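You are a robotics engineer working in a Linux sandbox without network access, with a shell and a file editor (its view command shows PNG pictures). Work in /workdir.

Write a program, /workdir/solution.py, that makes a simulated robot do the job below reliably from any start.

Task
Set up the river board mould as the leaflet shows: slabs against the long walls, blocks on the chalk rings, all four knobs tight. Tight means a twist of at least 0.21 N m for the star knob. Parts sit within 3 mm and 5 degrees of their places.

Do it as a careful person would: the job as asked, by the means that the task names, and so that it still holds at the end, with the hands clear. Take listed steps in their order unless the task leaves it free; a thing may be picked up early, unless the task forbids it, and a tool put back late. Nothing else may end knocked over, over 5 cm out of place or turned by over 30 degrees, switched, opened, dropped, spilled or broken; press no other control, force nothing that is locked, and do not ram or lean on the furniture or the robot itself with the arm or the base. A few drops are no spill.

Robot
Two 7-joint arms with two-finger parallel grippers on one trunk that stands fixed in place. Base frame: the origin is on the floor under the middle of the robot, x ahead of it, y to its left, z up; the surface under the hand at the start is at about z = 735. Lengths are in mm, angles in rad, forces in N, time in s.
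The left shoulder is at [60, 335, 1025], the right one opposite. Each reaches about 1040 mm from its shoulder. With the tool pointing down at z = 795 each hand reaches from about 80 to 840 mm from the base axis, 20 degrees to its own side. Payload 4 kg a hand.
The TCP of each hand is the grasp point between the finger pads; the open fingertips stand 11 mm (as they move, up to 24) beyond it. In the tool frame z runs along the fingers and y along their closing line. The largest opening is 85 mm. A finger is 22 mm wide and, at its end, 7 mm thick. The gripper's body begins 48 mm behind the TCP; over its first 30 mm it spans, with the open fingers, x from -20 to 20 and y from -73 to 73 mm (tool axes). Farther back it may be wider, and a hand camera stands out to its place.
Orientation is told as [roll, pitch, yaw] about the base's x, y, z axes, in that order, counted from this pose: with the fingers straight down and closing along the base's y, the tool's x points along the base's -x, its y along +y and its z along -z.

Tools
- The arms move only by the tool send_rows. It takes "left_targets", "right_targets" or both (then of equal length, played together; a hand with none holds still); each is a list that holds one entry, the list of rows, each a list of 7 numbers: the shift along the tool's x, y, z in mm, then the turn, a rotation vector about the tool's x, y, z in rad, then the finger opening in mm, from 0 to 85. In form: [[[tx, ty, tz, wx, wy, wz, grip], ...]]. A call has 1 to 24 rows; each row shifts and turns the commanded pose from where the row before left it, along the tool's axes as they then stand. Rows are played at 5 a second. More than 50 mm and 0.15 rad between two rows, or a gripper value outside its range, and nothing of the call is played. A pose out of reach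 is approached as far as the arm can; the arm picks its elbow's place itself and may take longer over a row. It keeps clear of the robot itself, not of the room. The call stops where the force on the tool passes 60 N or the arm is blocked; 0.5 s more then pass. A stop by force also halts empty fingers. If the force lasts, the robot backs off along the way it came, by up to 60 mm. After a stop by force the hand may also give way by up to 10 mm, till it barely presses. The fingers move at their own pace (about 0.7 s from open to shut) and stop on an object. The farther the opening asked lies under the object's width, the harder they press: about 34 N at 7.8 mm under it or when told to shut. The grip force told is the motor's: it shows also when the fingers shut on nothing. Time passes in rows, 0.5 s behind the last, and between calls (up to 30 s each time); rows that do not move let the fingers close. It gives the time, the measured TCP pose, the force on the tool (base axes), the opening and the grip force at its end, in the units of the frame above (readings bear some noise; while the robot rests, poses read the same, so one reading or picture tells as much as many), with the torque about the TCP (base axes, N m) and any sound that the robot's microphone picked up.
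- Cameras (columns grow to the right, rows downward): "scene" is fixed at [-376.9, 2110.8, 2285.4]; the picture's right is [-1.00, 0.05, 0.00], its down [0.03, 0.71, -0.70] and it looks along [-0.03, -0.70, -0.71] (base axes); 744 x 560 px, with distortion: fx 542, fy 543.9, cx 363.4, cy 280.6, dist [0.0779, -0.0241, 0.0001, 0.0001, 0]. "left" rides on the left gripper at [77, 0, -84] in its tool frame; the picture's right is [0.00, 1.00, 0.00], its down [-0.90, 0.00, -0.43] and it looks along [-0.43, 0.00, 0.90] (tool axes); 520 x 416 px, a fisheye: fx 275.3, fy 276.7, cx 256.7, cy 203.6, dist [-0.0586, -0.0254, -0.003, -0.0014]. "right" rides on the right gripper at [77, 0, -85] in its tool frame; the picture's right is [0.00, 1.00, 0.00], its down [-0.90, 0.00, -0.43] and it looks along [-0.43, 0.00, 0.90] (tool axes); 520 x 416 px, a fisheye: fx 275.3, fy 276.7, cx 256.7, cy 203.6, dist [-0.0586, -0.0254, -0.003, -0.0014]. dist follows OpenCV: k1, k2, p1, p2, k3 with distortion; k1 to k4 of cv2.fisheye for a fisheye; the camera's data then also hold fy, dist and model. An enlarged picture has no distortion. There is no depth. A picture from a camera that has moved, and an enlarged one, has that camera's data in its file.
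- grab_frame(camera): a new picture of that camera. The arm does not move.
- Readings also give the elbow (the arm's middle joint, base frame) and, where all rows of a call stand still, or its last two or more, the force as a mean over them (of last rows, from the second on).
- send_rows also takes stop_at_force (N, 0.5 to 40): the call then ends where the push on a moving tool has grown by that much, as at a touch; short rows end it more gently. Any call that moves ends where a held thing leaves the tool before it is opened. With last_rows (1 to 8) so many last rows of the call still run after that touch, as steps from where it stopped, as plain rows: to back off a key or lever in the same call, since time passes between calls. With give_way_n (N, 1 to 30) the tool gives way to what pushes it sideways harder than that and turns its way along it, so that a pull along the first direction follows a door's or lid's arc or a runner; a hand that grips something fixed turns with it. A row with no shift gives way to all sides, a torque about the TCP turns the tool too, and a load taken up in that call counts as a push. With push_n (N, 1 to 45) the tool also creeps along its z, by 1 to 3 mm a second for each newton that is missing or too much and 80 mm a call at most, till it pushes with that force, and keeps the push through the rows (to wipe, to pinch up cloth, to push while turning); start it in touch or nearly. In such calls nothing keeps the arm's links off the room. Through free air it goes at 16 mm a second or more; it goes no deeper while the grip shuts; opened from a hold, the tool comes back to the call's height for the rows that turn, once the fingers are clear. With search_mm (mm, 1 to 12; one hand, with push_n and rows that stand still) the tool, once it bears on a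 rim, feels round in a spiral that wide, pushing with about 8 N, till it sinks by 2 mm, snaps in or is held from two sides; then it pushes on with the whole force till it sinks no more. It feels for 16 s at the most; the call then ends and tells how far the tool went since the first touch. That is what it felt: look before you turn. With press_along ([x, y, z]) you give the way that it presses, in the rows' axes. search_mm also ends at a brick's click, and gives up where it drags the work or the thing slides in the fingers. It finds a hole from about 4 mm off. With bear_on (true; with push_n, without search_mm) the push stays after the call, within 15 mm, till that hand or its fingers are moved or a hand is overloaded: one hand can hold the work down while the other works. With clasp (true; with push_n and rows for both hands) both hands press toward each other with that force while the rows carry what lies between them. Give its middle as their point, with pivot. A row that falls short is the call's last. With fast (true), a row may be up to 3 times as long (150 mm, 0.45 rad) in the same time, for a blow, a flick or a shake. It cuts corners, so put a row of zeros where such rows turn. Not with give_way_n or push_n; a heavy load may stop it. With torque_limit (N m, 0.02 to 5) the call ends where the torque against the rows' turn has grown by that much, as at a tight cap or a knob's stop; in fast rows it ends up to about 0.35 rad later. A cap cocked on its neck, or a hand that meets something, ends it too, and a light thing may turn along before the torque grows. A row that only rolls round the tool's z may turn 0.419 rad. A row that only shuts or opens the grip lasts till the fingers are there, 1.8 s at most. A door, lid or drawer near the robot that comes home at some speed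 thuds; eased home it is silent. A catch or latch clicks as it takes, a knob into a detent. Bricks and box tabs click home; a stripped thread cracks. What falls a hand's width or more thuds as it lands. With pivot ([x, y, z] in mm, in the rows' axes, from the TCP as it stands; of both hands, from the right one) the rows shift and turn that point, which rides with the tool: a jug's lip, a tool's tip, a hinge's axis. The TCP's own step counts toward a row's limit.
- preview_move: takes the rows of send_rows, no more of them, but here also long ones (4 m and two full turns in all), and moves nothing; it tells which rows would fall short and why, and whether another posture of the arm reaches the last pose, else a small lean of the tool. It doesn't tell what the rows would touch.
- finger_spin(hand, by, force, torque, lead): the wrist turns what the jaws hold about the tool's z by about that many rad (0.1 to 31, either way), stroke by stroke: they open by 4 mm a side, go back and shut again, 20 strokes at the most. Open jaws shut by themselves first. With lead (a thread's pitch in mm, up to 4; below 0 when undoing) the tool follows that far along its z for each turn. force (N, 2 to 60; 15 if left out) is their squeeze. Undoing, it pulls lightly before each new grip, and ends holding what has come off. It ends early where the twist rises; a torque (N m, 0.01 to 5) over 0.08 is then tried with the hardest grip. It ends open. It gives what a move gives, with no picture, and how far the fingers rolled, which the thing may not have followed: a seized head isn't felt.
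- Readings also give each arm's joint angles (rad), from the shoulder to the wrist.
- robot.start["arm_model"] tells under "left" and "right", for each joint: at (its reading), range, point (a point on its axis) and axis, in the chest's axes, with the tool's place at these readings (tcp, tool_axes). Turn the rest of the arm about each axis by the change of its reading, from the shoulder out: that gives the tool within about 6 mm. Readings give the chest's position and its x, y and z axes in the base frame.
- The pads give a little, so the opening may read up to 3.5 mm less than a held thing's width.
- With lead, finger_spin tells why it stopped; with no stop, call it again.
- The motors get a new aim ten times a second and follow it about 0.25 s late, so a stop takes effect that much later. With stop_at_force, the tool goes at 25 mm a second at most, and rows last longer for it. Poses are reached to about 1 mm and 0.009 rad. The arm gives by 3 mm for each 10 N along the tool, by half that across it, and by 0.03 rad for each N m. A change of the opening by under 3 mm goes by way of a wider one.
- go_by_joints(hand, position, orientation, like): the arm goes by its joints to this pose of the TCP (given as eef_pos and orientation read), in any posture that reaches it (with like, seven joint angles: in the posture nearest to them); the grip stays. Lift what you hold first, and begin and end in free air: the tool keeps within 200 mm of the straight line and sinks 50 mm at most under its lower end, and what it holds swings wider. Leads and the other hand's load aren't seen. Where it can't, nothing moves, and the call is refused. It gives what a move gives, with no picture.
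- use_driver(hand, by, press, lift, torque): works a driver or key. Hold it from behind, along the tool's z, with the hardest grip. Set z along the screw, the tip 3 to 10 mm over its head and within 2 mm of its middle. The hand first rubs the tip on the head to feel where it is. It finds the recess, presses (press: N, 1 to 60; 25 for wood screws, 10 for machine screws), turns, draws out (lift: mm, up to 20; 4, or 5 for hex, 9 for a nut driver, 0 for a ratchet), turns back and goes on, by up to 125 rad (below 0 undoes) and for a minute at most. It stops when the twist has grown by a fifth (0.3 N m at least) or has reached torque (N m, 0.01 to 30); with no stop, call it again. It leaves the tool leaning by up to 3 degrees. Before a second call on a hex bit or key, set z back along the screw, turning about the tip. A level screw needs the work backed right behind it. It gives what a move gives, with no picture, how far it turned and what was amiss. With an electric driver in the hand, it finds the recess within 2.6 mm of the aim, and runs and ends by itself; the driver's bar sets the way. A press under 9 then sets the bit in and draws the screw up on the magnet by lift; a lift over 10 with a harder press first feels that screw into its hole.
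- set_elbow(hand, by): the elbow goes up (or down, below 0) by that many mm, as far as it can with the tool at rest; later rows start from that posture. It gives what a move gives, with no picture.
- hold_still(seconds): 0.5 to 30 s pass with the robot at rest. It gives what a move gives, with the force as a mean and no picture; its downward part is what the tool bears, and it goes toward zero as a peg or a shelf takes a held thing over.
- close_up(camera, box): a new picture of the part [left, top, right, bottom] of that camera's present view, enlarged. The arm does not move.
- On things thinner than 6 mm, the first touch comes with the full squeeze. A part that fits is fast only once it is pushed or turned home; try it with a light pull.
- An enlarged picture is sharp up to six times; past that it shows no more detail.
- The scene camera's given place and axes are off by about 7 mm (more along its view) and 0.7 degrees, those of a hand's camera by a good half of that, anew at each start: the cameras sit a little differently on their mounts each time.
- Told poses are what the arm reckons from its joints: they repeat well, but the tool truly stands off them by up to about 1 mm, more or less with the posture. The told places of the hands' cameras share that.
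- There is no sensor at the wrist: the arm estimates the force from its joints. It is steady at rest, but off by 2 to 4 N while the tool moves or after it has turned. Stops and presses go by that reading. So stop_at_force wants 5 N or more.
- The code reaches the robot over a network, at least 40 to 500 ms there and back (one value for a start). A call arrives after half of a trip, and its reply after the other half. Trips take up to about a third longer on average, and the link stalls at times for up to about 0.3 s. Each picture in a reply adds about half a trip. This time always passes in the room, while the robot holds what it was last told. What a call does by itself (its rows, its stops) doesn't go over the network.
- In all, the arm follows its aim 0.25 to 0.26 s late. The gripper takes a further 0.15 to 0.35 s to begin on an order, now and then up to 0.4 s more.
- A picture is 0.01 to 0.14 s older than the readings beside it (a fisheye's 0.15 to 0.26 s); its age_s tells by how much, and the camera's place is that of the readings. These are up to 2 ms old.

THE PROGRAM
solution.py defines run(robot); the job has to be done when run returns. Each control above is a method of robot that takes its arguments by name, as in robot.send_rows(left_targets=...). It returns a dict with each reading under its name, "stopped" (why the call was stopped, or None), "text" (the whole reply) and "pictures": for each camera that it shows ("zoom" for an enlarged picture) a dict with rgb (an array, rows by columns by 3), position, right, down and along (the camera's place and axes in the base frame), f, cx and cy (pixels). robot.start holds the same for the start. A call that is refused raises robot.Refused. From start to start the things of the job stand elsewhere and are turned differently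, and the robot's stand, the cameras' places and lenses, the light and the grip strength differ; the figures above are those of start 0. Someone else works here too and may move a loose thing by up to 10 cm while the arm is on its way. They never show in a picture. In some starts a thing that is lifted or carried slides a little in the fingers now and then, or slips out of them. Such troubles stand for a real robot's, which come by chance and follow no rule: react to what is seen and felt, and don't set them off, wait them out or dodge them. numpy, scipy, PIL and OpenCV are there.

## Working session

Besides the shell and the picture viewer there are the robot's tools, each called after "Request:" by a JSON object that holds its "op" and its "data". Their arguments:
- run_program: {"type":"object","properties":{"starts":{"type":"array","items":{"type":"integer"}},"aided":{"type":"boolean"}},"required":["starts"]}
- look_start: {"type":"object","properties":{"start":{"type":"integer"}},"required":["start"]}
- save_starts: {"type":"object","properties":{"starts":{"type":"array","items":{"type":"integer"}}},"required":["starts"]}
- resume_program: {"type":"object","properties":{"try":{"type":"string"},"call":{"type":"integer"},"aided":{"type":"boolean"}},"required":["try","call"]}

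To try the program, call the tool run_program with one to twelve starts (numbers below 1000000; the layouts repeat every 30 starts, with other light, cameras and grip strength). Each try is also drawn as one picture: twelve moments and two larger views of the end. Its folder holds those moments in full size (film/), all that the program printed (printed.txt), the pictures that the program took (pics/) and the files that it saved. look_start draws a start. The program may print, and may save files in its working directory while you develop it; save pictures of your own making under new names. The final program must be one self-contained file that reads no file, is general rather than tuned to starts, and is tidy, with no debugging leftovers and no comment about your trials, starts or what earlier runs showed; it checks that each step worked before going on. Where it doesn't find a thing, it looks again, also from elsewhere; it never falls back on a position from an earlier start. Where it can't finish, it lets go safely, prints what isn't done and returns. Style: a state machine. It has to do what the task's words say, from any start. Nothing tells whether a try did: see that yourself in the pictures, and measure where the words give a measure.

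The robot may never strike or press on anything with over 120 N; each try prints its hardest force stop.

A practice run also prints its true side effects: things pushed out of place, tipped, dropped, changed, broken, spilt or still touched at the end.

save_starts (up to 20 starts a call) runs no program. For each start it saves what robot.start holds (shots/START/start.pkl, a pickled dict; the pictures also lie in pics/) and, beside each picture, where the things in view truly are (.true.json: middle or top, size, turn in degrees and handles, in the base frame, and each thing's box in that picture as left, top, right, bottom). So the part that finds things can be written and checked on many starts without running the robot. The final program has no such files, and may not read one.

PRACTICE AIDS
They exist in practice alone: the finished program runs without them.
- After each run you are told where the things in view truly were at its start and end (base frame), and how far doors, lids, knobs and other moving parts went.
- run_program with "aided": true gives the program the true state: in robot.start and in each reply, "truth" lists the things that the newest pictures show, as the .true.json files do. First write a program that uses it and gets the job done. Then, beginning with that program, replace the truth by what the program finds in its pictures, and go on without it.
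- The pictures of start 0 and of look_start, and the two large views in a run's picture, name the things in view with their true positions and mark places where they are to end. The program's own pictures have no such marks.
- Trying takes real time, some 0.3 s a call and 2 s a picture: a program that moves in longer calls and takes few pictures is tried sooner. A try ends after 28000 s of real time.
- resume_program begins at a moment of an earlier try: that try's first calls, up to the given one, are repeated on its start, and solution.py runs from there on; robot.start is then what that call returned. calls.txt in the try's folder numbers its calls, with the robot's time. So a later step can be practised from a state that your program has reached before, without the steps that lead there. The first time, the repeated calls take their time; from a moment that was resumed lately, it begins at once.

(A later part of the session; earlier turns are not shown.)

```bash
cd /workdir && cat dev.py trace.py lg.py sh.py tmp_a.py ed.py; ls; ls runs 2>/dev/null | tail -30
```

```text
import pickle,glob,sys,types,json
_src=''.join(open(f).read() for f in ['/workdir/src/_head.py']+sorted(glob.glob('/workdir/src/[a-z]*.py')))
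exec(compile(_src,'solution','exec'),globals())
from sheet import sheet
np.set_printoptions(precision=2,suppress=True,linewidth=200)
def load(run):
    L=pickle.load(open(run+'/log.pkl','rb'));arms={};V=[]
    for l in L:
        if l['hand'] not in arms:
            tm=l.get('told_mount')
            if tm is None: tm=inverse(frame(*l['pose']))@told_camera(l['cam'])
            arms[l['hand']]=types.SimpleNamespace(told_mount=tm,mount=tm.copy(),side=l['hand'])
        a=arms[l['hand']];a.gap=l['gap'];v=View(l['cam'],a);v.tag=l['tag'];v.log=l;V.append(v)
    return V,arms
def draw(view,items,k=2,blockers=()):
    im=cv2.resize(np.array(view.log['cam']['rgb']),None,fx=k,fy=k,interpolation=cv2.INTER_CUBIC)
    for e,p in items:
        _,X,_,_=visible_edges(view,e,p,blockers)
        for u in (view.pixels(X)+.5)*k-.5: cv2.circle(im,tuple(np.round(u*8).astype(int).tolist()),8,(0,255,255),-1,cv2.LINE_AA,3)
    return im
def plane(view,T,u0,u1,v0,v1,res,step=10):
    U,W=np.meshgrid(np.arange(u0,u1,res),np.arange(v1,v0,-res))
    im=view.sample(view.pixels(carry(T,np.stack([U,W,0*U],-1)))).clip(0,255)
    im=(255*(im/255)**.7).astype(np.uint8).copy()
    for v in np.arange(np.ceil(v0/step)*step,v1,step):
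        cv2.putText(im,str(int(v)),(0,int((v1-v)/res)),0,.35,(255,0,255),1)
        for u in np.arange(np.ceil(u0/step)*step,u1,step): cv2.circle(im,(int(round((u-u0)/res)),int(round((v1-v)/res))),1,(0,255,255),-1)
    for u in np.arange(np.ceil(u0/step)*step,u1,step): cv2.putText(im,str(int(u)),(int((u-u0)/res)-8,10),0,.35,(255,0,255),1)
    return im
def pz(p): return f"{p[:3,3]} yaw {heading(p[:3,0]):.2f} up {p[:3,2]*100}"
if 'gripper_boxes' not in globals():
    def gripper_boxes(gap): return [box_between([-12,s*gap/2,-30],[12,s*(gap/2+9),24]) for s in(1,-1)]+[box_between([-20,s*gap/2,-80],[20,s*75,-12]) for s in(1,-1)]+[box_between([-38,-40,-150],[38,40,-60])]
def load_start(s):
    d=pickle.load(open(f'/workdir/shots/{s}/start.pkl','rb'));V=[]
    for h in ('left','right'):
        tool=frame(d[h+'_eef_pos'],Rotation.from_euler('xyz',d[h+'_orientation']).as_matrix()@TOOL_DOWN)
        tm=inverse(tool)@told_camera(d['pictures'][h]);a=types.SimpleNamespace(told_mount=tm,mount=tm.copy(),side=h,gap=d[h+'_finger_gap'])
        v=View(d['pictures'][h],a);v.log=dict(cam=d['pictures'][h]);V.append(v)
    return V
def truth(s):
    th={}
    for c in ('scene','left','right'):
        for t in json.load(open(f'/workdir/shots/{s%30}/pics/000_{c}.true.json'))['things']: th[(t['name'],tuple(t['centre']))]=t
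    return [th[k] for k in sorted(th)]
def records(run):
    out=[]
    with open(f'/workdir/runs/{run}/log.pks','rb') as f:
        while True:
            try: out.append(pickle.load(f))
            except Exception: return out
def loadv(run,told=False):
    arms={};V=[]
    for l in records(run):
        if l['kind']!='view': continue
        a=arms.setdefault(l['hand'],types.SimpleNamespace(told_mount=l['told_mount'],side=l['hand']))
        a.mount=l['told_mount'].copy() if told else l['mount'];a.gap=l['gap'];v=View(l['cam'],a);v.tag=l['tag'];v.log=l;v.number=len(V);V.append(v)
    return V,arms
def lab(im,t): return cv2.putText(np.ascontiguousarray(np.clip(im,0,255).astype(np.uint8)),str(t),(5,22),0,.7,(255,0,255),2)
exec(open('/workdir/restore.py').read())


# ---- development tracing
import pickle, time, io, sys, os
np.set_printoptions(precision=2, suppress=True, linewidth=220)
_OUT = open('out.txt', 'w'); _LOG = open('log.pks', 'wb'); _N = [0, 0]; _T = [0.0]
def say(*a): _print(*a, file=_OUT, flush=True)
_print = print
def print(*a): say('!!', *a); _print(('%.0f ' % _T[0]) + ' '.join(map(str, a))[:110])
def pz(p): return 'None' if p is None else f"{p[:3,3]} yaw {heading(p[:3,0]):.1f} up {p[:3,2]*100}"
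def dump(kind, **kw): pickle.dump(dict(kind=kind, call=_N[0], **kw), _LOG); _LOG.flush()
def _who():
    f = sys._getframe(2); n = []
    while f and len(n) < 2:
        if f.f_code.co_name not in ('play', '_play', 'move', 'wait', '_read', 'read', '_vinit', 'look', '<listcomp>', 'step', '_step', 'run'): n.append(f.f_code.co_name)
        f = f.f_back
    return '<'.join(n)
_read0 = Arm.read
def _read(s, r):
    _read0(s, r); h = s.side; _T[0] = r['time']
    extra = [l for l in r.get('text', '').split('\n') if l and not l.startswith(('time', 'left_', 'right_', 'chest', 'left joints', 'right joints'))]
    say(' #%d' % _N[0], r['time'], _who(), h[0], r[h+'_eef_pos'], r[h+'_orientation'], 'F', r[h+'_force'], 'M', r[h+'_moment'], 'gap', r[h+'_finger_gap'], r[h+'_grasp_force'], 'q', np.array(r[h+'_joint angles']), ' | '.join(extra)[:330] if _N[0] else '')
Arm.read = _read
_play0 = Arm.play
def _play(s, poses, *a, **k):
    r = _play0(s, poses, *a, **k)
    if len(poses): say('     err', s.tool[:3, 3] - poses[-1][:3, 3], np.degrees(turn_of(s.tool[:3, :3] @ poses[-1][:3, :3].T)), len(poses))
    return r
Arm.play = _play
_vinit0 = View.__init__
def _vinit(s, picture, arm):
    _vinit0(s, picture, arm); s.number = _N[1]; _N[1] += 1
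    dump('view', cam=picture, hand=arm.side, gap=arm.gap, told_mount=arm.told_mount, mount=arm.mount, white=arm.white, tag=_who(), number=s.number)
    say(' view', s.number, _who(), arm.side[0], picture.get('model', 'zoom'))
View.__init__ = _vinit
class _Robot:
    def __init__(s, r): s.r = r; s.start = r.start; s.Refused = r.Refused
    def __getattr__(s, n):
        def f(**kw):
            _N[0] += 1
            return getattr(s.r, n)(**kw)
        return f
class _P(pickle.Pickler):
    def persistent_id(s, o):
        if isinstance(o, Kind): return ('kind', o.name)
        if isinstance(o, Slot): return ('slot', o.name)
        if isinstance(o, _Robot): return ('robot',)
        if isinstance(o, View): return ('view', o.number, o.arm.side)
        if isinstance(o, type) and o.__name__ in globals() and globals()[o.__name__] is o and o.__name__ != 'Rotation': return ('class', o.__name__)
        if type(o) in (Plan, Drop, Drag): return ('nt', type(o).__name__, o._asdict())
    def reducer_override(s, o):
        if type(o) in (Job, Arm, Bench, Part, Hold, Strokes, Screwing): return (object.__new__, (type(o),), o.__dict__)
        return NotImplemented
_step0 = Job.step
def _step(s, state):
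    b = io.BytesIO(); _P(b).dump(s); dump('job', state=state.name, job=b.getvalue(), views=_N[1], time=_T[0])
    t = time.process_time(); say('==', state.name, '#%d' % _N[0], 't %.0f' % _T[0])
    new = _step0(s, state); p = s.part
    if state.name in ('CALIBRATE', 'SURVEY', 'SEARCH', 'FIND_MOULD') and s.bench:
        say('   plate', pz(s.bench.plate))
        for q in s.bench.loose(): say('   part', q.kind.name, pz(q.pose), '%.2f' % q.rating)
    elif state.name in ('CHOOSE', 'APPROACH') and s.plan:
        P = s.plan; say('   plan', P.part.kind.name, pz(P.part.pose), 'r%.2f' % P.part.rating, P.arm.side, 'cost %.1f' % P.cost, 'hold', P.hold.pose[:3, 3], 'lean', P.hold.lean, 'open %.0f/%.0f/%.0f' % (P.hold.width, P.opening, P.drop.opening), P.drop.slot and P.drop.slot.name)
    elif p and s.bench: say('   ', p.kind.name, pz(inverse(s.bench.plate) @ p.pose), 'r%.2f' % p.rating, p.slot and p.slot.name, '| plate', pz(s.bench.plate)[:38], p.screwing and 'turned %.0f h %.1f' % (p.screwing.turned, p.screwing.height) or '')
    if state.name == 'INSPECT':
        for q in s.bench.parts: say('   seen', q.kind.name, (inverse(s.bench.plate) @ q.pose)[:3, 3], q.slot and q.slot.name)
    say('   cpu %.1f' % (time.process_time() - t))
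    return new
Job.step = _step
_fh0 = Bench.fit_held
def _fh(s, part, tool, views):
    a = part.pose; r = _fh0(s, part, tool, views)
    try: return r
    finally: say('   held', 'SLID' if r else '', 'shift', (part.pose[:3, 3] - a[:3, 3]) @ tool[:3, :3], 'turn', np.degrees(turn_of(part.pose[:3, :3] @ a[:3, :3].T)) @ tool[:3, :3], 'r%.2f' % part.rating)
Bench.fit_held = _fh
exec(open('/workdir/restore.py').read()) if 'RESUME' in globals() else None
_run0 = run
def run(robot):
    t = time.time()
    try:
        if 'RESUME' in globals():
            job, state, rec = restore(*RESUME, _Robot(robot)); _N[:] = rec['call'], rec['views']
            for v in job.views: dump('view', **{k: x for k, x in v.log.items() if k not in ('kind', 'call')})
            while state is not State.DONE and state.name not in globals().get('STOP_AT', ()): state = job.step(state)
        else: _run0(_Robot(robot))
    except BaseException:
        import traceback; say(traceback.format_exc()); _print(traceback.format_exc()[-300:])
    _print('real %.0f cpu %.0f calls %d pics %d' % (time.time() - t, time.process_time(), _N[0], _N[1]))
import sys,re
run,a,b=sys.argv[1],int(sys.argv[2]),int(sys.argv[3]);mode=sys.argv[4] if len(sys.argv)>4 else ''
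n=0
for l in open(f'/workdir/runs/{run}/out.txt'):
    m=re.match(r'( #|== \w+ #)(\d+)',l)
    if m: n=int(m.group(2))
    if a<=n<=b:
        if l.startswith('   cpu') and float(l.split()[1])<2: continue
        if l.startswith('     err') and mode!='e': continue
        if mode=='s' and l.startswith((' #',' view')): continue
        if mode!='q': l=re.sub(r' q \[.*?\]','',l)
        if mode!='m': l=re.sub(r' M \[.*?\]','',l)
        print(re.sub(r' +',' ',l.rstrip())[:260])
from dev import *
R=[l for l in records(sys.argv[1]) if l['kind']=='view']
ix=eval(sys.argv[2]);w=int(sys.argv[3]) if len(sys.argv)>3 else 3
sheet([lab(R[i]['cam']['rgb'],i) for i in ix],w=w,s=int(sys.argv[4]) if len(sys.argv)>4 else 500)

RESUME=('017_start0',144)
def sub(p,a,b):
    p='/workdir/'+p;s=open(p).read();assert s.count(a)==1,(p,a[:60],s.count(a));open(p,'w').write(s.replace(a,b))
def between(p,a,b,new):
    p='/workdir/'+p;s=open(p).read();assert s.count(a)==1,(p,a[:60],s.count(a));i=s.index(a);j=s.index(b,i+1) if b else len(s);open(p,'w').write(s[:i]+new+s[j:])
a.txt
b.txt
ba0.py
ba1.py
build.py
common.py
d5r.npy
dev.py
ed.py
geo.py
geo2.py
geo3.py
geo4.py
geo5.py
lay.py
lay.txt
lg.py
m2.pkl
pics
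pl.py
restore.py
runs
sh.py
sheet.py
shots
solution.py
src
start0
t1.py
t10.py
t11.py
t12.py
t13.py
t14.py
t15.py
t16.py
t17.py
t18.py
t19.py
t2.py
t20.py
t21.py
t22.py
t23.py
t24.py
t25.py
t26.py
t3.py
t4.py
t5.py
t6.py
t7.py
t8.py
t9.py
tmp_a.py
trace.py
x2.py
x3.py
x4.py
x5.py
x6.py
x7.py
x8.py
x9.py
xb2.py
xbase.py
xr.py
012_start5
013_start5
014_start5
015_start0
015_start5
016_start0
016_start1
016_start13
016_start5
017_start0
017_start1
017_start13
017_start5
018_start0
019_start0
020_start0
021_start120
021_start121
021_start122
021_start123
021_start124
021_start125
021_start126
021_start127
021_start128
021_start129
021_start130
021_start131
022_start121
fake
```

```bash
cd /workdir && for r in 021_start12{0,2,3,4,5,6,7,8} 021_start13{0,1}; do echo == $r; awk '/^== /{st=$2" "$3} /^   plan /{kind=$2" "$3} /held SLID/{print st, kind, $0}' runs/$r/out.txt | sed 's/  */ /g' | cut -c1-150; done
```

```text
== 021_start120
== 021_start122
ALIGN #383 clamp bar held SLID shift [-1.77 0.72 2.74] turn [ 0.02 -6.02 -0.34] r0.41
== 021_start123
ALIGN #111 short wall held SLID shift [ 0.06 0.38 -2.83] turn [ 0.03 -4.38 0.04] r0.99
ALIGN #127 short wall held SLID shift [-0.96 0.15 -2.11] turn [ 0.01 -2.71 0.14] r0.99
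ALIGN #869 spirit level held SLID shift [-0.62 -0.25 0.06] turn [-0.07 0.06 -0.03] r0.13
ALIGN #886 spirit level held SLID shift [-1.05 -0.14 -0.24] turn [0.07 0.02 0.01] r0.10
ALIGN #903 spirit level held SLID shift [-0.39 0.02 -0.19] turn [-0.01 0.02 0.01] r0.08
ALIGN #920 spirit level held SLID shift [-0.34 -0.28 -0.19] turn [-0.03 0.02 -0. ] r0.08
ALIGN #920 spirit level held SLID shift [-0.39 0.23 -0.16] turn [-0.02 0.03 -0.01] r0.06
ALIGN #927 spirit level held SLID shift [ 0.62 -0.2 -0.03] turn [ 0.05 0.03 -0.01] r0.08
ALIGN #945 spirit level held SLID shift [ 0.24 -0.05 0.03] turn [-0.09 -0.02 -0.05] r0.06
ALIGN #945 spirit level held SLID shift [-0.6 -0.15 -0.11] turn [ 0.03 -0.06 -0.07] r0.03
== 021_start124
ALIGN #56 long wall held SLID shift [-1.35 1.16 4.26] turn [0.07 1.03 0.21] r0.92
ALIGN #59 long wall held SLID shift [-0.65 1.2 9.55] turn [0.11 4.54 0.26] r0.92
ALIGN #63 long wall held SLID shift [-1.24 1.21 5.41] turn [0.14 1.58 0.25] r0.91
ALIGN #67 long wall held SLID shift [-0.99 1.22 5.48] turn [0.17 1.73 0.15] r0.91
== 021_start125
ALIGN #144 slab [ held SLID shift [ 3.88 -0.23 1.92] turn [-0.08 1.2 1.87] r0.97
ALIGN #400 knob [338.04 held SLID shift [-4.13 0.57 11.6 ] turn [ 1.19 2.46 -0.15] r0.81
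ALIGN #669 spirit level held SLID shift [ 3.22 -0.01 0.12] turn [ 0.06 -17. 0.07] r0.32
ALIGN #687 spirit level held SLID shift [-0.04 0.63 0.16] turn [-0.11 -0.01 0.01] r0.16
ALIGN #704 spirit level held SLID shift [-0.32 1.14 -0.11] turn [ 0.01 -0.11 -0.04] r0.22
ALIGN #722 spirit level held SLID shift [-0.43 0.73 0.1 ] turn [-0.02 0.05 -0.05] r0.16
ALIGN #722 spirit level held SLID shift [-0.17 -0.08 -0.05] turn [-0.04 -0.08 -0.1 ] r0.13
== 021_start126
ALIGN #96 short wall held SLID shift [ 0.66 0.3 -3.62] turn [ 0.03 -3.23 -0.01] r0.99
== 021_start127
== 021_start128
ALIGN #66 long wall held SLID shift [-0.34 -0.15 2.49] turn [ 0.04 0.56 -0.05] r0.95
== 021_start130
ALIGN #152 slab [ held SLID shift [-2.74 -0.9 6.12] turn [ 0.13 -5.11 -0.71] r0.97
== 021_start131
ALIGN #77 long wall held SLID shift [-0.65 -0.12 6.01] turn [-0.03 0.06 -0.11] r0.98
ALIGN #180 slab [ held SLID shift [-4.28 0.59 0.96] turn [ 0.15 1.09 -1.66] r0.98
ALIGN #220 slab [ held SLID shift [0.23 0.66 4.38] turn [ 0.21 4.22 -1.16] r0.95
```

```bash
cd /workdir && cat restore.py; for r in 021_start12{0,2,3,4,5,6,7,8} 021_start13{0,1}; do echo == $r; grep '^!!' runs/$r/out.txt | sort | uniq -c | cut -c1-120; done
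```

```text
import pickle, io, types
def records(run):
    out = []
    with open(f'/workdir/runs/{run}/log.pks', 'rb') as f:
        while True:
            try: out.append(pickle.load(f))
            except Exception: return out
def rebuild(l, arm):
    v = object.__new__(View); gap, mount = arm.gap, arm.mount; arm.gap = l['gap']
    globals().get('_vinit0', View.__init__)(v, l['cam'], arm); arm.gap = gap; v.number = l['number']; v.log = l
    return v
def restore(run, call, robot=None, state=None, R=None):
    R = R or records(run); rec = [l for l in R if l['kind'] == 'job' and l['call'] == call and state in (None, l['state'])][0]
    class U(pickle.Unpickler):
        def persistent_load(s, p):
            if p[0] == 'kind': return [k for k in KIT if k.name == p[1]][0]
            if p[0] == 'slot': return [k for k in LEAFLET if k.name == p[1]][0]
            if p[0] == 'robot': return robot
            if p[0] == 'class': return globals()[p[1]]
            if p[0] == 'nt': return globals()[p[1]](**{k: p[2].get(k) for k in globals()[p[1]]._fields})
            return p
    job = U(io.BytesIO(rec['job'])).load(); V = {l['number']: l for l in R if l['kind'] == 'view'}
    arms = {a.side: a for a in job.arms}
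    job.views = [rebuild(V[p[1]], arms[p[2]]) for p in job.views]
    for k in ('inspected','dragging'): job.__dict__.setdefault(k, None)
    if robot is None: job.view_no = lambda n: rebuild(V[n], arms[V[n]['hand']])
    return job, State[rec['state']], rec
== 021_start120
      2 !! ALIGN: the spirit level cannot be put down as it is held
      1 !! The mould is set up.
== 021_start122
      2 !! ALIGN: the spirit level cannot be put down as it is held
      1 !! The mould is set up.
== 021_start123
      2 !! ALIGN: the slab cannot be put down as it is held
      2 !! ALIGN: the spirit level cannot be put down as it is held
      2 !! START_THREAD: the knob's thread did not take
      1 !! The mould is set up.
== 021_start124
      1 !! CARRY: the arm was stopped on its way
      1 !! GRASP: the arm was stopped on its way
      5 !! PUT_ASIDE: there is no free spot
      1 !! The mould is set up.
== 021_start125
      1 !! GRASP: the fingers did not close on a slab
      1 !! The mould is set up.
== 021_start126
      1 !! The mould is set up.
== 021_start127
      1 !! The mould is set up.
== 021_start128
      1 !! CHECK_KNOB: a knob binds before it is down
      1 !! INSERT: the long wall did not go down
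      1 !! The mould is set up.
== 021_start130
      2 !! ALIGN: the slab cannot be put down as it is held
      1 !! CARRY: the arm was stopped on its way
     11 !! CHOOSE: no hand can get at a block
      1 !! Not done: far right block, right clamp bar, left clamp bar, near right knob, near left knob, far right knob, 
== 021_start131
      2 !! ALIGN: the slab cannot be put down as it is held
      1 !! The mould is set up.
```

```bash
cd /workdir && python lg.py 021_start123 850 885 | cut -c1-200 | head -70
```

```text
 #851 1593.0 regrip<<module> r [600.5, 49.2, 849.5] [-0.003, -0.004, -0.436] F [0.4, 1.1, 0.5] gap 41.2 0.0
 knob [67.33 55.76 60.29] yaw 15.3 up [ -0.06 0.02 100. ] r0.89 far left knob | plate [531.04 -3.94 769.02] yaw -1.6 up [ - turned 2186 h 0.3
== TIGHTEN #851 t 1593
 #852 1593.8 grip<take_hold r [600.7, 49.2, 850.1] [-0.004, -0.003, -0.438] F [0.6, 0.8, 0.5] gap 41.2 0.1
 #853 1594.9 sweep<take_hold r [601.1, 49.2, 850.3] [0.002, 0.001, -0.81] F [0.1, 1.2, 1.1] gap 41.2 0.0
 #854 1596.8 grip<take_hold r [600.2, 48.9, 850.5] [-0.005, 0.002, -0.801] F [-2.9, -2.2, 2.8] gap 27.9 19.2
 #855 1598.3 sweep<forces_fingers_apart r [600.6, 48.0, 850.3] [-0.002, -0.002, -0.937] F [-1.5, -2.2, -0.1] gap 29.6 31.8
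 #856 1600.4 grip<let_go_of_knob r [600.6, 48.1, 850.3] [-0.002, -0.002, -0.939] F [0.3, 0.7, -0.3] gap 41.6 0.1
 #857 1602.2 go<rise r [600.2, 49.5, 886.7] [-0.002, -0.002, -0.948] F [0.9, 0.9, 0.1] gap 41.6 0.0
 knob [68. 55. 60.27] yaw -41.5 up [ 0.02 -0.04 100. ] r0.89 far left knob | plate [531.04 -3.94 769.02] yaw -1.6 up [ - turned 2194 h 0.3
== CHECK_KNOB #857 t 1602
 view 225 measure_knob<check_knob r fisheye
 view 226 look_at<measure_knob r zoom
 knob [67.55 55.02 59.7 ] yaw 8.6 up [ -0.02 -0.01 100. ] r0.89 far left knob | plate [530.81 -3.72 769.02] yaw -1.5 up [ - turned 2194 h -0.3
== CHOOSE #859 t 1602
 plan spirit level [ 371.73 -207.2 760.25] yaw -1.8 up [ 0. 0. 100.] r0.48 right cost 1.8 hold [ 0. 0. 21.06] lean 0 open 32/48/44 spirit level
== APPROACH #859 t 1602
 #860 1607.3 go<travel r [372.2, -207.2, 833.0] [0.0, 0.006, -1.075] F [1.1, 0.7, 1.2] gap 48.4 0.0
 view 227 look_at<approach r zoom
 plan spirit level [ 372.89 -205.68 760.25] yaw 3.4 up [ 0. 0. 100.] r0.90 right cost 0.6 hold [ 0. 0. 21.06] lean 0 open 32/48/44 spirit level
== GRASP #861 t 1607
 #862 1608.5 go<settle r [373.6, -206.3, 832.9] [0.0, -0.003, -0.989] F [1.1, 0.9, 0.7] gap 48.4 0.1
 #863 1609.3 go<settle r [373.9, -205.3, 833.2] [0.0, -0.002, -0.989] F [1.3, 1.0, 0.6] gap 48.4 0.0
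 #864 1612.3 grasp<<module> r [373.3, -205.2, 781.6] [0.0, 0.0, -0.99] F [-0.2, -1.5, -0.2] gap 48.4 0.0
 #865 1613.5 grip<grasp r [373.2, -205.2, 781.9] [0.0, 0.0, -0.99] F [-0.6, -1.4, 0.4] gap 32.0 32.0
 view 228 look_at<grasp r zoom
 #867 1615.2 go<grasp r [373.6, -205.6, 812.1] [0.002, -0.002, -0.99] F [-0.4, -0.3, -0.1] gap 32.0 31.7
 spirit level [-151.79 -205.94 -8.75] yaw 4.7 up [ -0.06 -0.11 100. ] r0.90 None | plate [530.81 -3.72 769.02] yaw -1.5 up [ -
== CARRY #867 t 1615
 #868 1620.7 go<travel r [488.0, -167.7, 892.1] [-0.002, 0.0, 2.485] F [-1.6, 1.6, -1.1] gap 32.0 31.5
 #869 1623.6 go<travel r [527.2, -155.9, 892.8] [0.0, -0.002, 1.545] F [-0.4, 1.0, -1.4] gap 32.0 32.8
 spirit level [-151.79 -205.94 -8.75] yaw 4.7 up [ -0.06 -0.11 100. ] r0.90 None | plate [530.81 -3.72 769.02] yaw -1.5 up [ -
== ALIGN #869 t 1624
 view 229 align<<module> r fisheye
 view 230 look_at<align r zoom
 held SLID shift [-0.62 -0.25 0.06] turn [-0.07 0.06 -0.03] r0.13
 spirit level [ 0.43 -150.96 102.08] yaw 150.0 up [ 0.23 -0.12 100. ] r0.13 None | plate [530.81 -3.72 769.02] yaw -1.5 up [ -
== PUT_ASIDE #871 t 1624
 spirit level [ 0.43 -150.96 102.08] yaw 150.0 up [ 0.23 -0.12 100. ] r0.13 None | plate [530.81 -3.72 769.02] yaw -1.5 up [ -
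== CARRY #871 t 1624
 #872 1627.6 go<travel r [379.8, -136.6, 892.4] [-0.002, 0.002, 1.567] F [0.0, 0.6, 0.5] gap 32.0 31.8
 spirit level [ 0.43 -150.96 102.08] yaw 150.0 up [ 0.23 -0.12 100. ] r0.13 None | plate [530.81 -3.72 769.02] yaw -1.5 up [ -
== SET_DOWN #872 t 1628
 #873 1633.0 sink<set_down r [379.1, -136.5, 788.3] [0.002, -0.002, 1.574] F [-0.9, -0.2, 0.2] gap 32.0 32.2
 #874 1634.2 sink<set_down r [379.7, -136.3, 781.6] [0.0, 0.0, 1.574] F [-0.4, -1.3, 6.9] gap 32.0 31.8
 #875 1635.3 press<set_down r [379.8, -136.2, 781.6] [0.0, -0.002, 1.574] F [-1.1, -1.9, 10.3] gap 32.0 31.6
 spirit level [-147.14 -136.72 -8.8 ] yaw 151.4 up [ 0.02 -0.04 100. ] r0.13 None | plate [530.81 -3.72 769.02] yaw -1.5 up [ -
== RELEASE #875 t 1635
 #876 1636.9 grip<release r [379.7, -136.2, 781.7] [0.002, 0.0, 1.574] F [0.6, -0.8, -0.2] gap 44.5 0.0
 #877 1639.3 go<rise r [380.3, -136.1, 868.3] [0.002, 0.0, 1.574] F [0.7, 0.1, -1.9] gap 44.5 0.1
 spirit level [-147.14 -136.72 -8.8 ] yaw 151.4 up [ 0.02 -0.04 100. ] r0.13 None | plate [530.81 -3.72 769.02] yaw -1.5 up [ -
== CHECK #877 t 1639
 view 231 look_at<check r zoom
 spirit level [-147.15 -136.19 -8.8 ] yaw 154.6 up [ 0.02 -0.03 100. ] r0.83 None | plate [530.81 -3.72 769.02] yaw -1.5 up [ -
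== CHOOSE #878 t 1639
 plan spirit level [ 380.16 -136.02 760.24] yaw 153.1 up [ -0. 0. 100.] r0.83 right cost 0.6 hold [ 0. 0. 21.06] lean 0 open 32/48/44 spirit level
== APPROACH #878 t 1639
 #879 1642.3 go<travel r [379.3, -136.8, 834.0] [0.002, -0.002, 1.623] F [0.0, 0.0, -0.8] gap 48.4 0.2
 view 232 look_at<approach r zoom
 plan spirit level [ 380.09 -135.49 760.24] yaw 153.7 up [ 0. 0. 100.] r0.84 right cost 0.6 hold [ 0. 0. 21.06] lean 0 open 32/48/44 spirit level
== GRASP #880 t 1642
 #881 1643.4 go<settle r [379.6, -135.5, 834.2] [0.0, -0.002, 1.632] F [0.4, -0.3, -1.2] gap 48.4 0.1
 #882 1646.5 grasp<<module> r [379.8, -135.3, 780.5] [0.002, 0.0, 1.632] F [0.1, 1.8, -0.7] gap 48.4 0.1
 #883 1647.8 grip<grasp r [379.9, -135.2, 780.8] [0.002, -0.002, 1.64] F [0.3, 1.5, -0.6] gap 31.6 32.1
 view 233 look_at<grasp r zoom
 #885 1649.6 go<grasp r [379.6, -135.2, 811.7] [0.0, -0.002, 1.64] F [0.4, 0.2, -0.6] gap 31.6 32.2
 spirit level [-147.45 -135.67 -8.8 ] yaw 155.5 up [ 0.22 -0.01 100. ] r0.84 None | plate [530.81 -3.72 769.02] yaw -1.5 up [ -
== CARRY #885 t 1650
```

```bash
cd /workdir && python sh.py 021_start123 "[227,228,229,230,233,235]" 3 400
```

```text
(no output)
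```

View /workdir/pics/a.png

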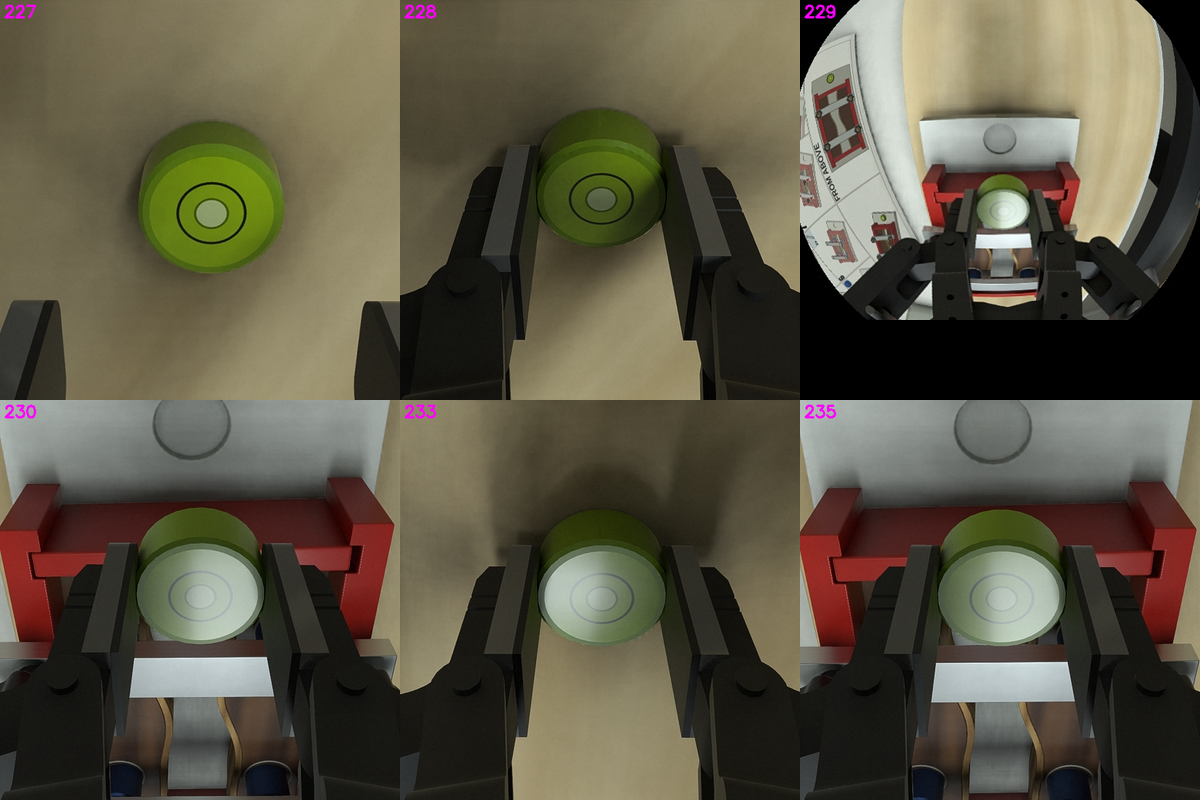

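```bash
cd /workdir && grep -n '^!!\|^== \(SEARCH\|SURVEY\|RECOVER\)' runs/021_start130/out.txt | head -20; python lg.py 021_start130 225 330 s | grep -v cpu | cut -c1-190 | tail -42
```

```text
490:!! ALIGN: the slab cannot be put down as it is held
493:== RECOVER #171 t 360
506:!! ALIGN: the slab cannot be put down as it is held
509:== RECOVER #174 t 364
565:!! CARRY: the arm was stopped on its way
568:== RECOVER #190 t 398
575:== SEARCH #192 t 400
744:== SEARCH #245 t 499
1007:!! CHOOSE: no hand can get at a block
1010:== RECOVER #331 t 637
1018:!! CHOOSE: no hand can get at a block
1021:== RECOVER #333 t 646
1029:!! CHOOSE: no hand can get at a block
1032:== RECOVER #335 t 652
1040:!! CHOOSE: no hand can get at a block
1043:== RECOVER #337 t 660
1051:!! CHOOSE: no hand can get at a block
1054:== RECOVER #339 t 666
1062:!! CHOOSE: no hand can get at a block
1065:== RECOVER #341 t 673
== CHECK #289 t 572
 block [43.27 54.32 31. ] yaw 5.5 up [ -0.01 -0.01 100. ] r0.71 None | plate [529.55 96.37 769. ] yaw -0.7 up [
== CHOOSE #290 t 572
 plan block [573.47 150.17 800. ] yaw 4.8 up [ 0. -0. 100.] r0.71 left cost 1.4 hold [ 0. 0. 20.3] lean 0 open 24/32/34 far left block
== APPROACH #290 t 572
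 plan block [573.47 150.52 800.01] yaw 7.0 up [ 0. -0. 100.] r0.75 left cost 2.8 hold [ 0. 0. 20.3] lean 0 open 24/36/34 far left block
== GRASP #292 t 576
 block [42.47 55.08 31.03] yaw 7.8 up [ -0.01 0.11 100. ] r0.75 None | plate [529.55 96.37 769. ] yaw -0.7 up [
== CARRY #297 t 583
 block [42.47 55.08 31.03] yaw 7.8 up [ -0.01 0.11 100. ] r0.75 None | plate [529.55 96.37 769. ] yaw -0.7 up [
== ALIGN #298 t 586
 held shift [-0.13 0.22 0.04] turn [-0.03 0.06 0. ] r0.92
 held shift [-0.08 0.05 -0.12] turn [-0.35 -0.13 0.02] r0.93
 block [41.67 54.11 51.41] yaw -0.2 up [ 0.32 0.67 100. ] r0.93 None | plate [529.4 96.16 769. ] yaw -0.7 up [
== INSERT #304 t 590
 block [42.21 54.6 31.3 ] yaw -0.3 up [ -0.38 -0.22 100. ] r0.93 None | plate [529.4 96.16 769. ] yaw -0.7 up [
== RELEASE #306 t 593
 block [42.21 54.6 31.3 ] yaw -0.3 up [ -0.38 -0.22 100. ] r0.93 None | plate [529.4 96.16 769. ] yaw -0.7 up [
== CHECK #308 t 596
 block [43.3 54.62 31. ] yaw -2.2 up [ -0.01 -0.01 100. ] r0.70 None | plate [529.4 96.16 769. ] yaw -0.7 up [
== CHOOSE #309 t 596
 plan block [573.33 150.28 800. ] yaw -2.8 up [ -0. -0. 100.] r0.70 left cost 1.0 hold [ 0. 0. 20.3] lean 0 open 24/32/34 far left block
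== APPROACH #309 t 596
 plan block [573.34 150.44 800.01] yaw -0.6 up [ 0. -0. 100.] r0.72 left cost 0.7 hold [ 0. 0. 20.3] lean 0 open 24/40/34 far left block
== GRASP #311 t 600
 block [42.59 54.78 31.03] yaw 0.3 up [ 0.01 -0.42 100. ] r0.72 None | plate [529.4 96.16 769. ] yaw -0.7 up [
== CARRY #316 t 606
 block [42.59 54.78 31.03] yaw 0.3 up [ 0.01 -0.42 100. ] r0.72 None | plate [529.4 96.16 769. ] yaw -0.7 up [
== ALIGN #317 t 609
 held shift [-0.07 -0.3 0.04] turn [0.09 0.04 0.03] r0.92
 held shift [-0.25 0.12 -0.08] turn [-0.06 -0.03 0.01] r0.92
 block [41.4 54.65 51.77] yaw -0.2 up [ 0.19 0.72 100. ] r0.92 None | plate [529.41 96.35 769. ] yaw -0.7 up [
== INSERT #323 t 614
 block [42.25 54.39 31.17] yaw -0.2 up [ -0.01 0.12 100. ] r0.92 None | plate [529.41 96.35 769. ] yaw -0.7 up [
== RELEASE #325 t 617
 block [42.25 54.39 31.17] yaw -0.2 up [ -0.01 0.12 100. ] r0.92 None | plate [529.41 96.35 769. ] yaw -0.7 up [
== CHECK #327 t 620
 block [43.03 54.63 31. ] yaw -2.4 up [ -0.01 -0.02 100. ] r0.69 far left block | plate [529.41 96.35 769. ] yaw -0.7 up [
== CHOOSE #328 t 620
 plan block [431.78 184.54 761.99] yaw 2.4 up [ 0. -0. 100.] r0.79 right cost 9.1 hold [ 3.18 0. 20.02] lean 10 open 24/26/32 far right block
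== APPROACH #328 t 620
 block [-97. 86.45 -7.01] yaw 5.4 up [ -0.01 -0.01 100. ] r0.85 None | plate [529.41 96.35 769. ] yaw -0.7 up [
```

```bash
cd /workdir && for r in 021_start12{0,2,3,4,5,6,7,8} 021_start131; do echo == $r; grep -A3 -B3 '^== START_THREAD' runs/$r/out.txt | grep 'sink\|press' | sed -E 's/ q \[[^]]*\]//; s/ M \[[^]]*\]//; s/  */ /g' | cut -c1-150 | awk '{printf "%s %s z %s F %s %s %s | ", $1, $3, $7, $12,$13,$14; if (NR%2==0) print ""}'; done
```

```text
== 021_start120
#320 press<start_thread z 855.0] F [-5.2, 4.5, 4.8] | #388 press<start_thread z 854.5] F [-3.6, 3.5, 5.7] | 
#455 press<start_thread z 854.5] F [-6.5, 1.7, 3.8] | #522 press<start_thread z 855.1] F [-2.3, -3.7, 5.3] | 
== 021_start122
#441 press<start_thread z 854.9] F [-2.3, 3.9, 7.5] | #508 press<start_thread z 855.1] F [-0.3, 3.8, 6.1] | 
#571 press<start_thread z 854.8] F [-4.0, 3.5, 4.1] | #736 press<start_thread z 854.9] F [6.5, 2.8, 3.2] | 
== 021_start123
#516 press<start_thread z 860.0] F [3.2, 5.5, 5.1] | #527 press<start_thread z 860.1] F [1.9, 1.7, 4.6] | 
#552 press<start_thread z 855.0] F [-0.5, 0.5, 4.1] | #616 press<start_thread z 855.1] F [-2.9, -0.1, 4.7] | 
#684 press<start_thread z 854.7] F [-6.8, -2.4, 5.5] | #752 press<start_thread z 854.2] F [-1.2, -0.3, 4.1] | 
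== 021_start124
#337 press<start_thread z 854.8] F [-3.5, 2.3, 6.1] | #419 press<start_thread z 854.6] F [-4.8, 3.5, 4.9] | 
#484 press<start_thread z 854.9] F [-6.7, 3.9, 4.9] | #551 press<start_thread z 855.1] F [-8.5, 3.0, 6.0] | 
== 021_start125
#341 press<start_thread z 855.1] F [-3.9, 2.0, 4.3] | #427 press<start_thread z 855.5] F [-3.8, 1.3, 6.2] | 
#495 press<start_thread z 856.7] F [-2.4, 2.0, 5.8] | #562 press<start_thread z 858.2] F [-3.8, -1.5, 4.1] | 
== 021_start126
#329 press<start_thread z 855.5] F [-1.8, -1.9, 5.2] | #398 press<start_thread z 855.0] F [6.9, 1.9, 5.9] | 
#479 press<start_thread z 854.7] F [8.0, 4.5, 3.2] | #549 press<start_thread z 855.0] F [5.0, 4.9, 4.3] | 
== 021_start127
#368 press<start_thread z 854.3] F [-0.1, 0.6, 6.6] | #433 press<start_thread z 855.2] F [1.5, 2.6, 5.1] | 
#500 press<start_thread z 854.5] F [-2.8, 1.2, 4.6] | #567 press<start_thread z 854.1] F [-9.2, -5.0, 2.9] | 
== 021_start128
#422 press<start_thread z 855.3] F [-6.4, 3.6, 4.9] | #501 press<start_thread z 855.3] F [4.1, 0.9, 2.9] | 
#576 press<start_thread z 856.1] F [1.0, 0.1, 4.9] | #733 press<start_thread z 854.1] F [-2.6, -2.3, 3.9] | 
== 021_start131
#419 press<start_thread z 854.8] F [-3.5, 8.3, 6.2] | #490 press<start_thread z 854.5] F [-3.3, -2.1, 5.1] | 
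#555 press<start_thread z 854.8] F [-0.7, -2.0, 4.5] | #633 press<start_thread z 855.8] F [2.4, 0.3, 4.0] | 
```

```bash
cd /workdir && python lg.py 021_start123 508 553 e | grep -v 'cpu\|view' | cut -c1-210
```

```text
 #508 865.3 go<travel r [461.4, -59.4, 893.4] [0.002, 0.002, 0.068] F [-1.8, -2.9, -1.0] gap 27.6 31.4
 err [ 0.23 -0.29 0.33] [-0.26 0.1 -0.04] 29
 knob [-193.88 -35.43 -5.96] yaw 85.5 up [ 0.44 -0.76 100. ] r0.63 None | plate [531.14 -5.53 769.01] yaw -0.9 up [ -
== ALIGN #508 t 865
 held shift [-0.55 1.15 0.12] turn [-0.08 0.02 -0.01] r0.85
 #511 867.7 go<align r [460.5, -60.3, 880.4] [0.004, 0.002, 0.068] F [-2.2, -2.6, -0.1] gap 27.6 31.7
 err [ 0.23 0.3 -0.1 ] [-0.07 0.14 -0.04] 5
 held shift [-0.09 -0.35 -0.04] turn [ 0.12 -0.04 -0.08] r0.88
 #514 869.4 go<settle r [460.7, -60.2, 880.3] [0.012, 0.0, 0.068] F [-1.9, -3.2, 0.0] gap 27.6 31.5
 err [ 0.49 0.01 -0.16] [ 0.27 0.01 -0.04] 1
 knob [-67.73 -55.16 90.93] yaw -118.3 up [ 0.16 0.34 100. ] r0.88 None | plate [531.04 -6.13 769.01] yaw -1.2 up [ -
== INSERT #514 t 869
 #515 871.3 sink<insert r [459.8, -60.0, 860.3] [0.01, -0.002, 0.068] F [-1.2, -0.4, 6.1] gap 27.6 30.8
 err [-0.41 0.21 2.84] [ 0.17 -0.11 -0.04] 7
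 knob [-67.73 -55.16 90.93] yaw -118.3 up [ 0.16 0.34 100. ] r0.88 None | plate [531.04 -6.13 769.01] yaw -1.2 up [ -
== START_THREAD #515 t 871
 #516 876.6 press<start_thread r [463.4, -57.6, 860.0] [0.007, 0.005, -3.07] F [3.2, 5.5, 5.1] gap 27.6 31.0
 err [0.63 0.95 2.54] [ 0.03 -0.28 0.16] 22
!! START_THREAD: the knob's thread did not take
 knob [-68.04 -53.52 70.53] yaw 61.9 up [ -0.45 -0.1 100. ] r0.88 None | plate [531.04 -6.13 769.01] yaw -1.2 up [ -
== RECOVER #516 t 877
 #517 878.2 go<recover r [462.9, -58.3, 890.5] [0.007, 0.007, -3.07] F [1.0, 3.3, -0.8] gap 27.6 30.9
 err [-0.5 -0.7 -2.75] [ 0.01 -0.11 -0. ] 5
 knob [-68.04 -53.52 70.53] yaw 61.9 up [ -0.45 -0.1 100. ] r0.88 None | plate [531.04 -6.13 769.01] yaw -1.2 up [ -
== CARRY #517 t 878
 #518 883.7 go<travel r [460.0, -59.7, 893.6] [0.005, 0.002, -0.152] F [0.3, 0.6, -0.1] gap 27.6 31.0
 #519 885.7 go<travel r [460.2, -59.4, 893.4] [0.005, 0.002, 0.065] F [-0.3, 1.1, 1.4] gap 27.6 31.2
 err [-0.01 0.81 0.26] [-0.13 0.1 -0.21] 31
 knob [-68.04 -53.52 70.53] yaw 61.9 up [ -0.45 -0.1 100. ] r0.88 None | plate [531.04 -6.13 769.01] yaw -1.2 up [ -
== ALIGN #519 t 886
 held shift [ 0.05 0.24 -0.05] turn [ 0.05 -0.02 0.1 ] r0.87
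 #522 888.1 go<align r [460.5, -60.5, 880.4] [0.007, 0.002, 0.065] F [0.9, 0.8, 0.3] gap 27.6 31.5
 err [ 0.35 0.26 -0.01] [-0.06 0.09 -0.21] 5
 held shift [ 0.21 -0.14 -0.01] turn [ 0.02 0.01 -0.12] r0.87
 #525 889.8 go<settle r [460.6, -60.5, 880.5] [0.007, 0.002, 0.065] F [0.9, 0.9, 0.3] gap 27.6 31.2
 err [ 0.21 -0.01 0.1 ] [-0.08 0.1 -0.21] 1
 knob [-67.92 -55.04 90.99] yaw -118.3 up [ 0.17 0.14 100. ] r0.87 None | plate [531.05 -6.45 769.01] yaw -1.3 up [ -
== INSERT #525 t 890
 #526 891.8 sink<insert r [460.0, -59.7, 860.4] [0.005, 0.0, 0.073] F [-0.9, -2.5, 6.7] gap 27.6 31.4
 err [-0.39 0.79 3. ] [-0.19 -0.03 0.24] 7
 knob [-67.92 -55.04 90.99] yaw -118.3 up [ 0.17 0.14 100. ] r0.87 None | plate [531.05 -6.45 769.01] yaw -1.3 up [ -
== START_THREAD #526 t 892
 #527 897.0 press<start_thread r [463.4, -56.3, 860.1] [0.007, 0.003, -3.07] F [1.9, 1.7, 4.6] gap 27.6 30.7
 err [1.01 1.41 2.7 ] [ 0.09 -0.15 0.16] 22
!! START_THREAD: the knob's thread did not take
 knob [-67.77 -52.09 70.69] yaw 62.0 up [ -0.23 -0.2 100. ] r0.87 None | plate [531.05 -6.45 769.01] yaw -1.3 up [ -
== RECOVER #527 t 897
 #528 898.5 go<recover r [461.9, -56.7, 890.0] [0.007, 0.003, -3.07] F [0.2, 2.3, -1.7] gap 27.6 31.4
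 err [-1.5 -0.4 -3.15] [ 0. -0. 0.] 5
 knob [-67.77 -52.09 70.69] yaw 62.0 up [ -0.23 -0.2 100. ] r0.87 None | plate [531.05 -6.45 769.01] yaw -1.3 up [ -
== PUT_ASIDE #528 t 898
 knob [-67.77 -52.09 70.69] yaw 62.0 up [ -0.23 -0.2 100. ] r0.87 None | plate [531.05 -6.45 769.01] yaw -1.3 up [ -
== CARRY #528 t 898
 #529 903.7 go<travel r [380.5, -136.8, 893.9] [0.004, -0.002, 1.573] F [0.5, 1.2, -0.5] gap 27.6 31.3
 err [ 0.34 -0.24 0.64] [0.11 0.23 0.19] 21
 knob [-67.77 -52.09 70.69] yaw 62.0 up [ -0.23 -0.2 100. ] r0.87 None | plate [531.05 -6.45 769.01] yaw -1.3 up [ -
== SET_DOWN #529 t 904
 #530 909.1 sink<set_down r [380.8, -137.2, 787.4] [0.004, 0.0, 1.566] F [-0.5, 0.5, -0.1] gap 27.6 30.8
 #531 910.1 sink<set_down r [380.1, -136.8, 783.5] [0.004, -0.002, 1.566] F [-0.7, -0.7, 3.6] gap 27.6 31.3
 err [-0.06 -0.24 1.75] [ 0.12 0.23 -0.21] 26
 #532 911.5 press<set_down r [380.1, -136.7, 783.5] [0.002, 0.0, 1.566] F [-1.4, -1.5, 9.5] gap 27.6 30.7
 err [-0.06 -0.14 1.75] [ 0. 0.11 -0.21] 3
 knob [-147.81 -133.59 -6.02] yaw -28.7 up [ 0.01 -0.02 100. ] r0.87 None | plate [531.05 -6.45 769.01] yaw -1.3 up [ -
== RELEASE #532 t 912
 #533 913.4 grip<release r [379.8, -136.8, 783.5] [0.004, 0.0, 1.566] F [0.3, -0.3, -0.4] gap 44.9 0.0
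 err [-0.3 -0.1 0. ] [ 0. 0.11 -0. ] 1
 #534 915.7 go<rise r [381.0, -136.6, 867.6] [0.004, 0.0, 1.566] F [0.5, 0.6, -0.1] gap 44.9 0.1
 err [ 0.9 0.1 -4.63] [ 0. 0.11 -0. ] 9
 knob [-147.81 -133.59 -6.02] yaw -28.7 up [ 0.01 -0.02 100. ] r0.87 None | plate [531.05 -6.45 769.01] yaw -1.3 up [ -
== CHECK #534 t 916
 knob [-147.79 -132.91 -6.02] yaw 28.6 up [ 0.01 -0.02 100. ] r0.58 None | plate [531.05 -6.45 769.01] yaw -1.3 up [ -
== CHOOSE #535 t 916
 plan knob [ 380.2 -135.88 763. ] yaw 27.2 up [ -0. -0. 100.] r0.58 right cost 1.9 hold [ 0. 0. 20.76] lean 0 open 32/48/44 near right knob
== APPROACH #535 t 916
 #536 919.4 go<travel r [379.8, -135.6, 833.5] [-0.004, 0.002, 1.524] F [0.3, 0.8, -0.9] gap 48.8 0.1
 err [-0.4 0.28 -0.17] [-0.13 -0.22 0.09] 10
 plan knob [ 380.25 -135.28 763. ] yaw 28.0 up [ 0. -0. 100.] r0.61 right cost 1.9 hold [ 0. 0. 20.76] lean 0 open 32/48/44 near right knob
== GRASP #537 t 919
 #538 920.9 go<settle r [380.0, -135.6, 833.6] [-0.003, 0.002, 1.534] F [-0.1, 0.1, -0.9] gap 48.8 0.1
 err [-0.25 -0.32 -0.07] [-0.12 -0.17 -0.12] 1
 #539 923.6 grasp<<module> r [379.7, -135.8, 783.3] [-0.002, 0.002, 1.533] F [1.1, -0.6, 0.3] gap 48.8 0.1
 err [-0.55 -0.52 -0.46] [-0.12 -0.11 -0.18] 11
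 #540 925.6 grip<grasp r [379.7, -135.6, 783.5] [-0.002, 0.002, 1.534] F [1.0, -0.7, 0.5] gap 27.6 30.8
 err [-0.55 -0.32 -0.26] [-0.12 -0.11 -0.12] 1
 #542 927.4 go<grasp r [380.0, -135.1, 813.6] [-0.003, 0.002, 1.534] F [-0.2, -0.1, -0.1] gap 27.6 31.1
 err [-0.25 0.18 -0.16] [-0.12 -0.17 -0.12] 5
 knob [-148.24 -132.08 -6. ] yaw 27.1 up [ -0.52 -0.03 100. ] r0.61 None | plate [531.05 -6.45 769.01] yaw -1.3 up [ -
== CARRY #542 t 927
 #543 932.8 go<travel r [426.9, -91.4, 893.7] [-0.001, -0.001, -1.986] F [0.6, 0.0, -0.4] gap 27.6 31.1
 #544 937.4 go<travel r [461.1, -59.4, 893.2] [0.0, 0.004, 0.068] F [-0.4, -2.0, 0.2] gap 27.6 31.5
 err [-0.12 0.54 0.03] [-0.19 0.1 -0.03] 44
 knob [-148.24 -132.08 -6. ] yaw 27.1 up [ -0.52 -0.03 100. ] r0.61 None | plate [531.05 -6.45 769.01] yaw -1.3 up [ -
== ALIGN #544 t 937
 held shift [ 0.68 0.7 -0.03] turn [-0.01 -0.06 -0.07] r0.84
 #547 939.8 go<align r [461.1, -60.6, 880.5] [0.0, 0.004, 0.068] F [-0.1, -2.3, 1.4] gap 27.6 30.9
 err [-0.52 0.34 0.04] [-0.17 0.04 -0.03] 5
 held shift [ 0.1 -0.12 0.04] turn [0.03 0. 0.22] r0.88
 #550 941.5 go<settle r [462.1, -60.6, 880.4] [0.0, 0.004, 0.068] F [-0.3, -2.4, 0.7] gap 27.6 31.5
 err [ 0.28 0.15 -0.1 ] [-0.2 0.05 -0.03] 1
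 knob [-68.74 -54.95 91. ] yaw -57.0 up [ 0.07 0.35 100. ] r0.88 None | plate [530.84 -6.77 769.01] yaw -1.4 up [ -
== INSERT #550 t 942
 #551 943.5 sink<insert r [461.3, -60.6, 860.4] [0.007, 0.0, 0.068] F [-1.2, -1.5, 6.5] gap 27.6 31.0
 err [-0.52 0.15 2.9 ] [ 0.22 -0.15 -0.03] 7
 knob [-68.74 -54.95 91. ] yaw -57.0 up [ 0.07 0.35 100. ] r0.88 None | plate [530.84 -6.77 769.01] yaw -1.4 up [ -
== START_THREAD #551 t 944
 #552 948.8 press<start_thread r [460.2, -61.1, 855.0] [0.003, 0.004, -3.068] F [-0.5, 0.5, 4.1] gap 27.6 30.7
 err [-0.12 -2.07 -2.5 ] [ 0.03 -0.06 0.29] 22
 knob [-68.99 -56.63 65.5 ] yaw 123.3 up [ -0.07 -0.09 100. ] r0.88 near right knob | plate [530.84 -6.77 769.01] yaw -1.4 up [ - turned 0 h 5.5
== SPIN #552 t 949
 #553 950.4 grip<take_hold r [460.1, -61.2, 855.0] [0.003, 0.005, -3.068] F [0.5, 3.5, -0.6] gap 40.8 0.1
 err [-0.1 -0.1 0. ] [ 0. -0.06 -0. ] 1
```

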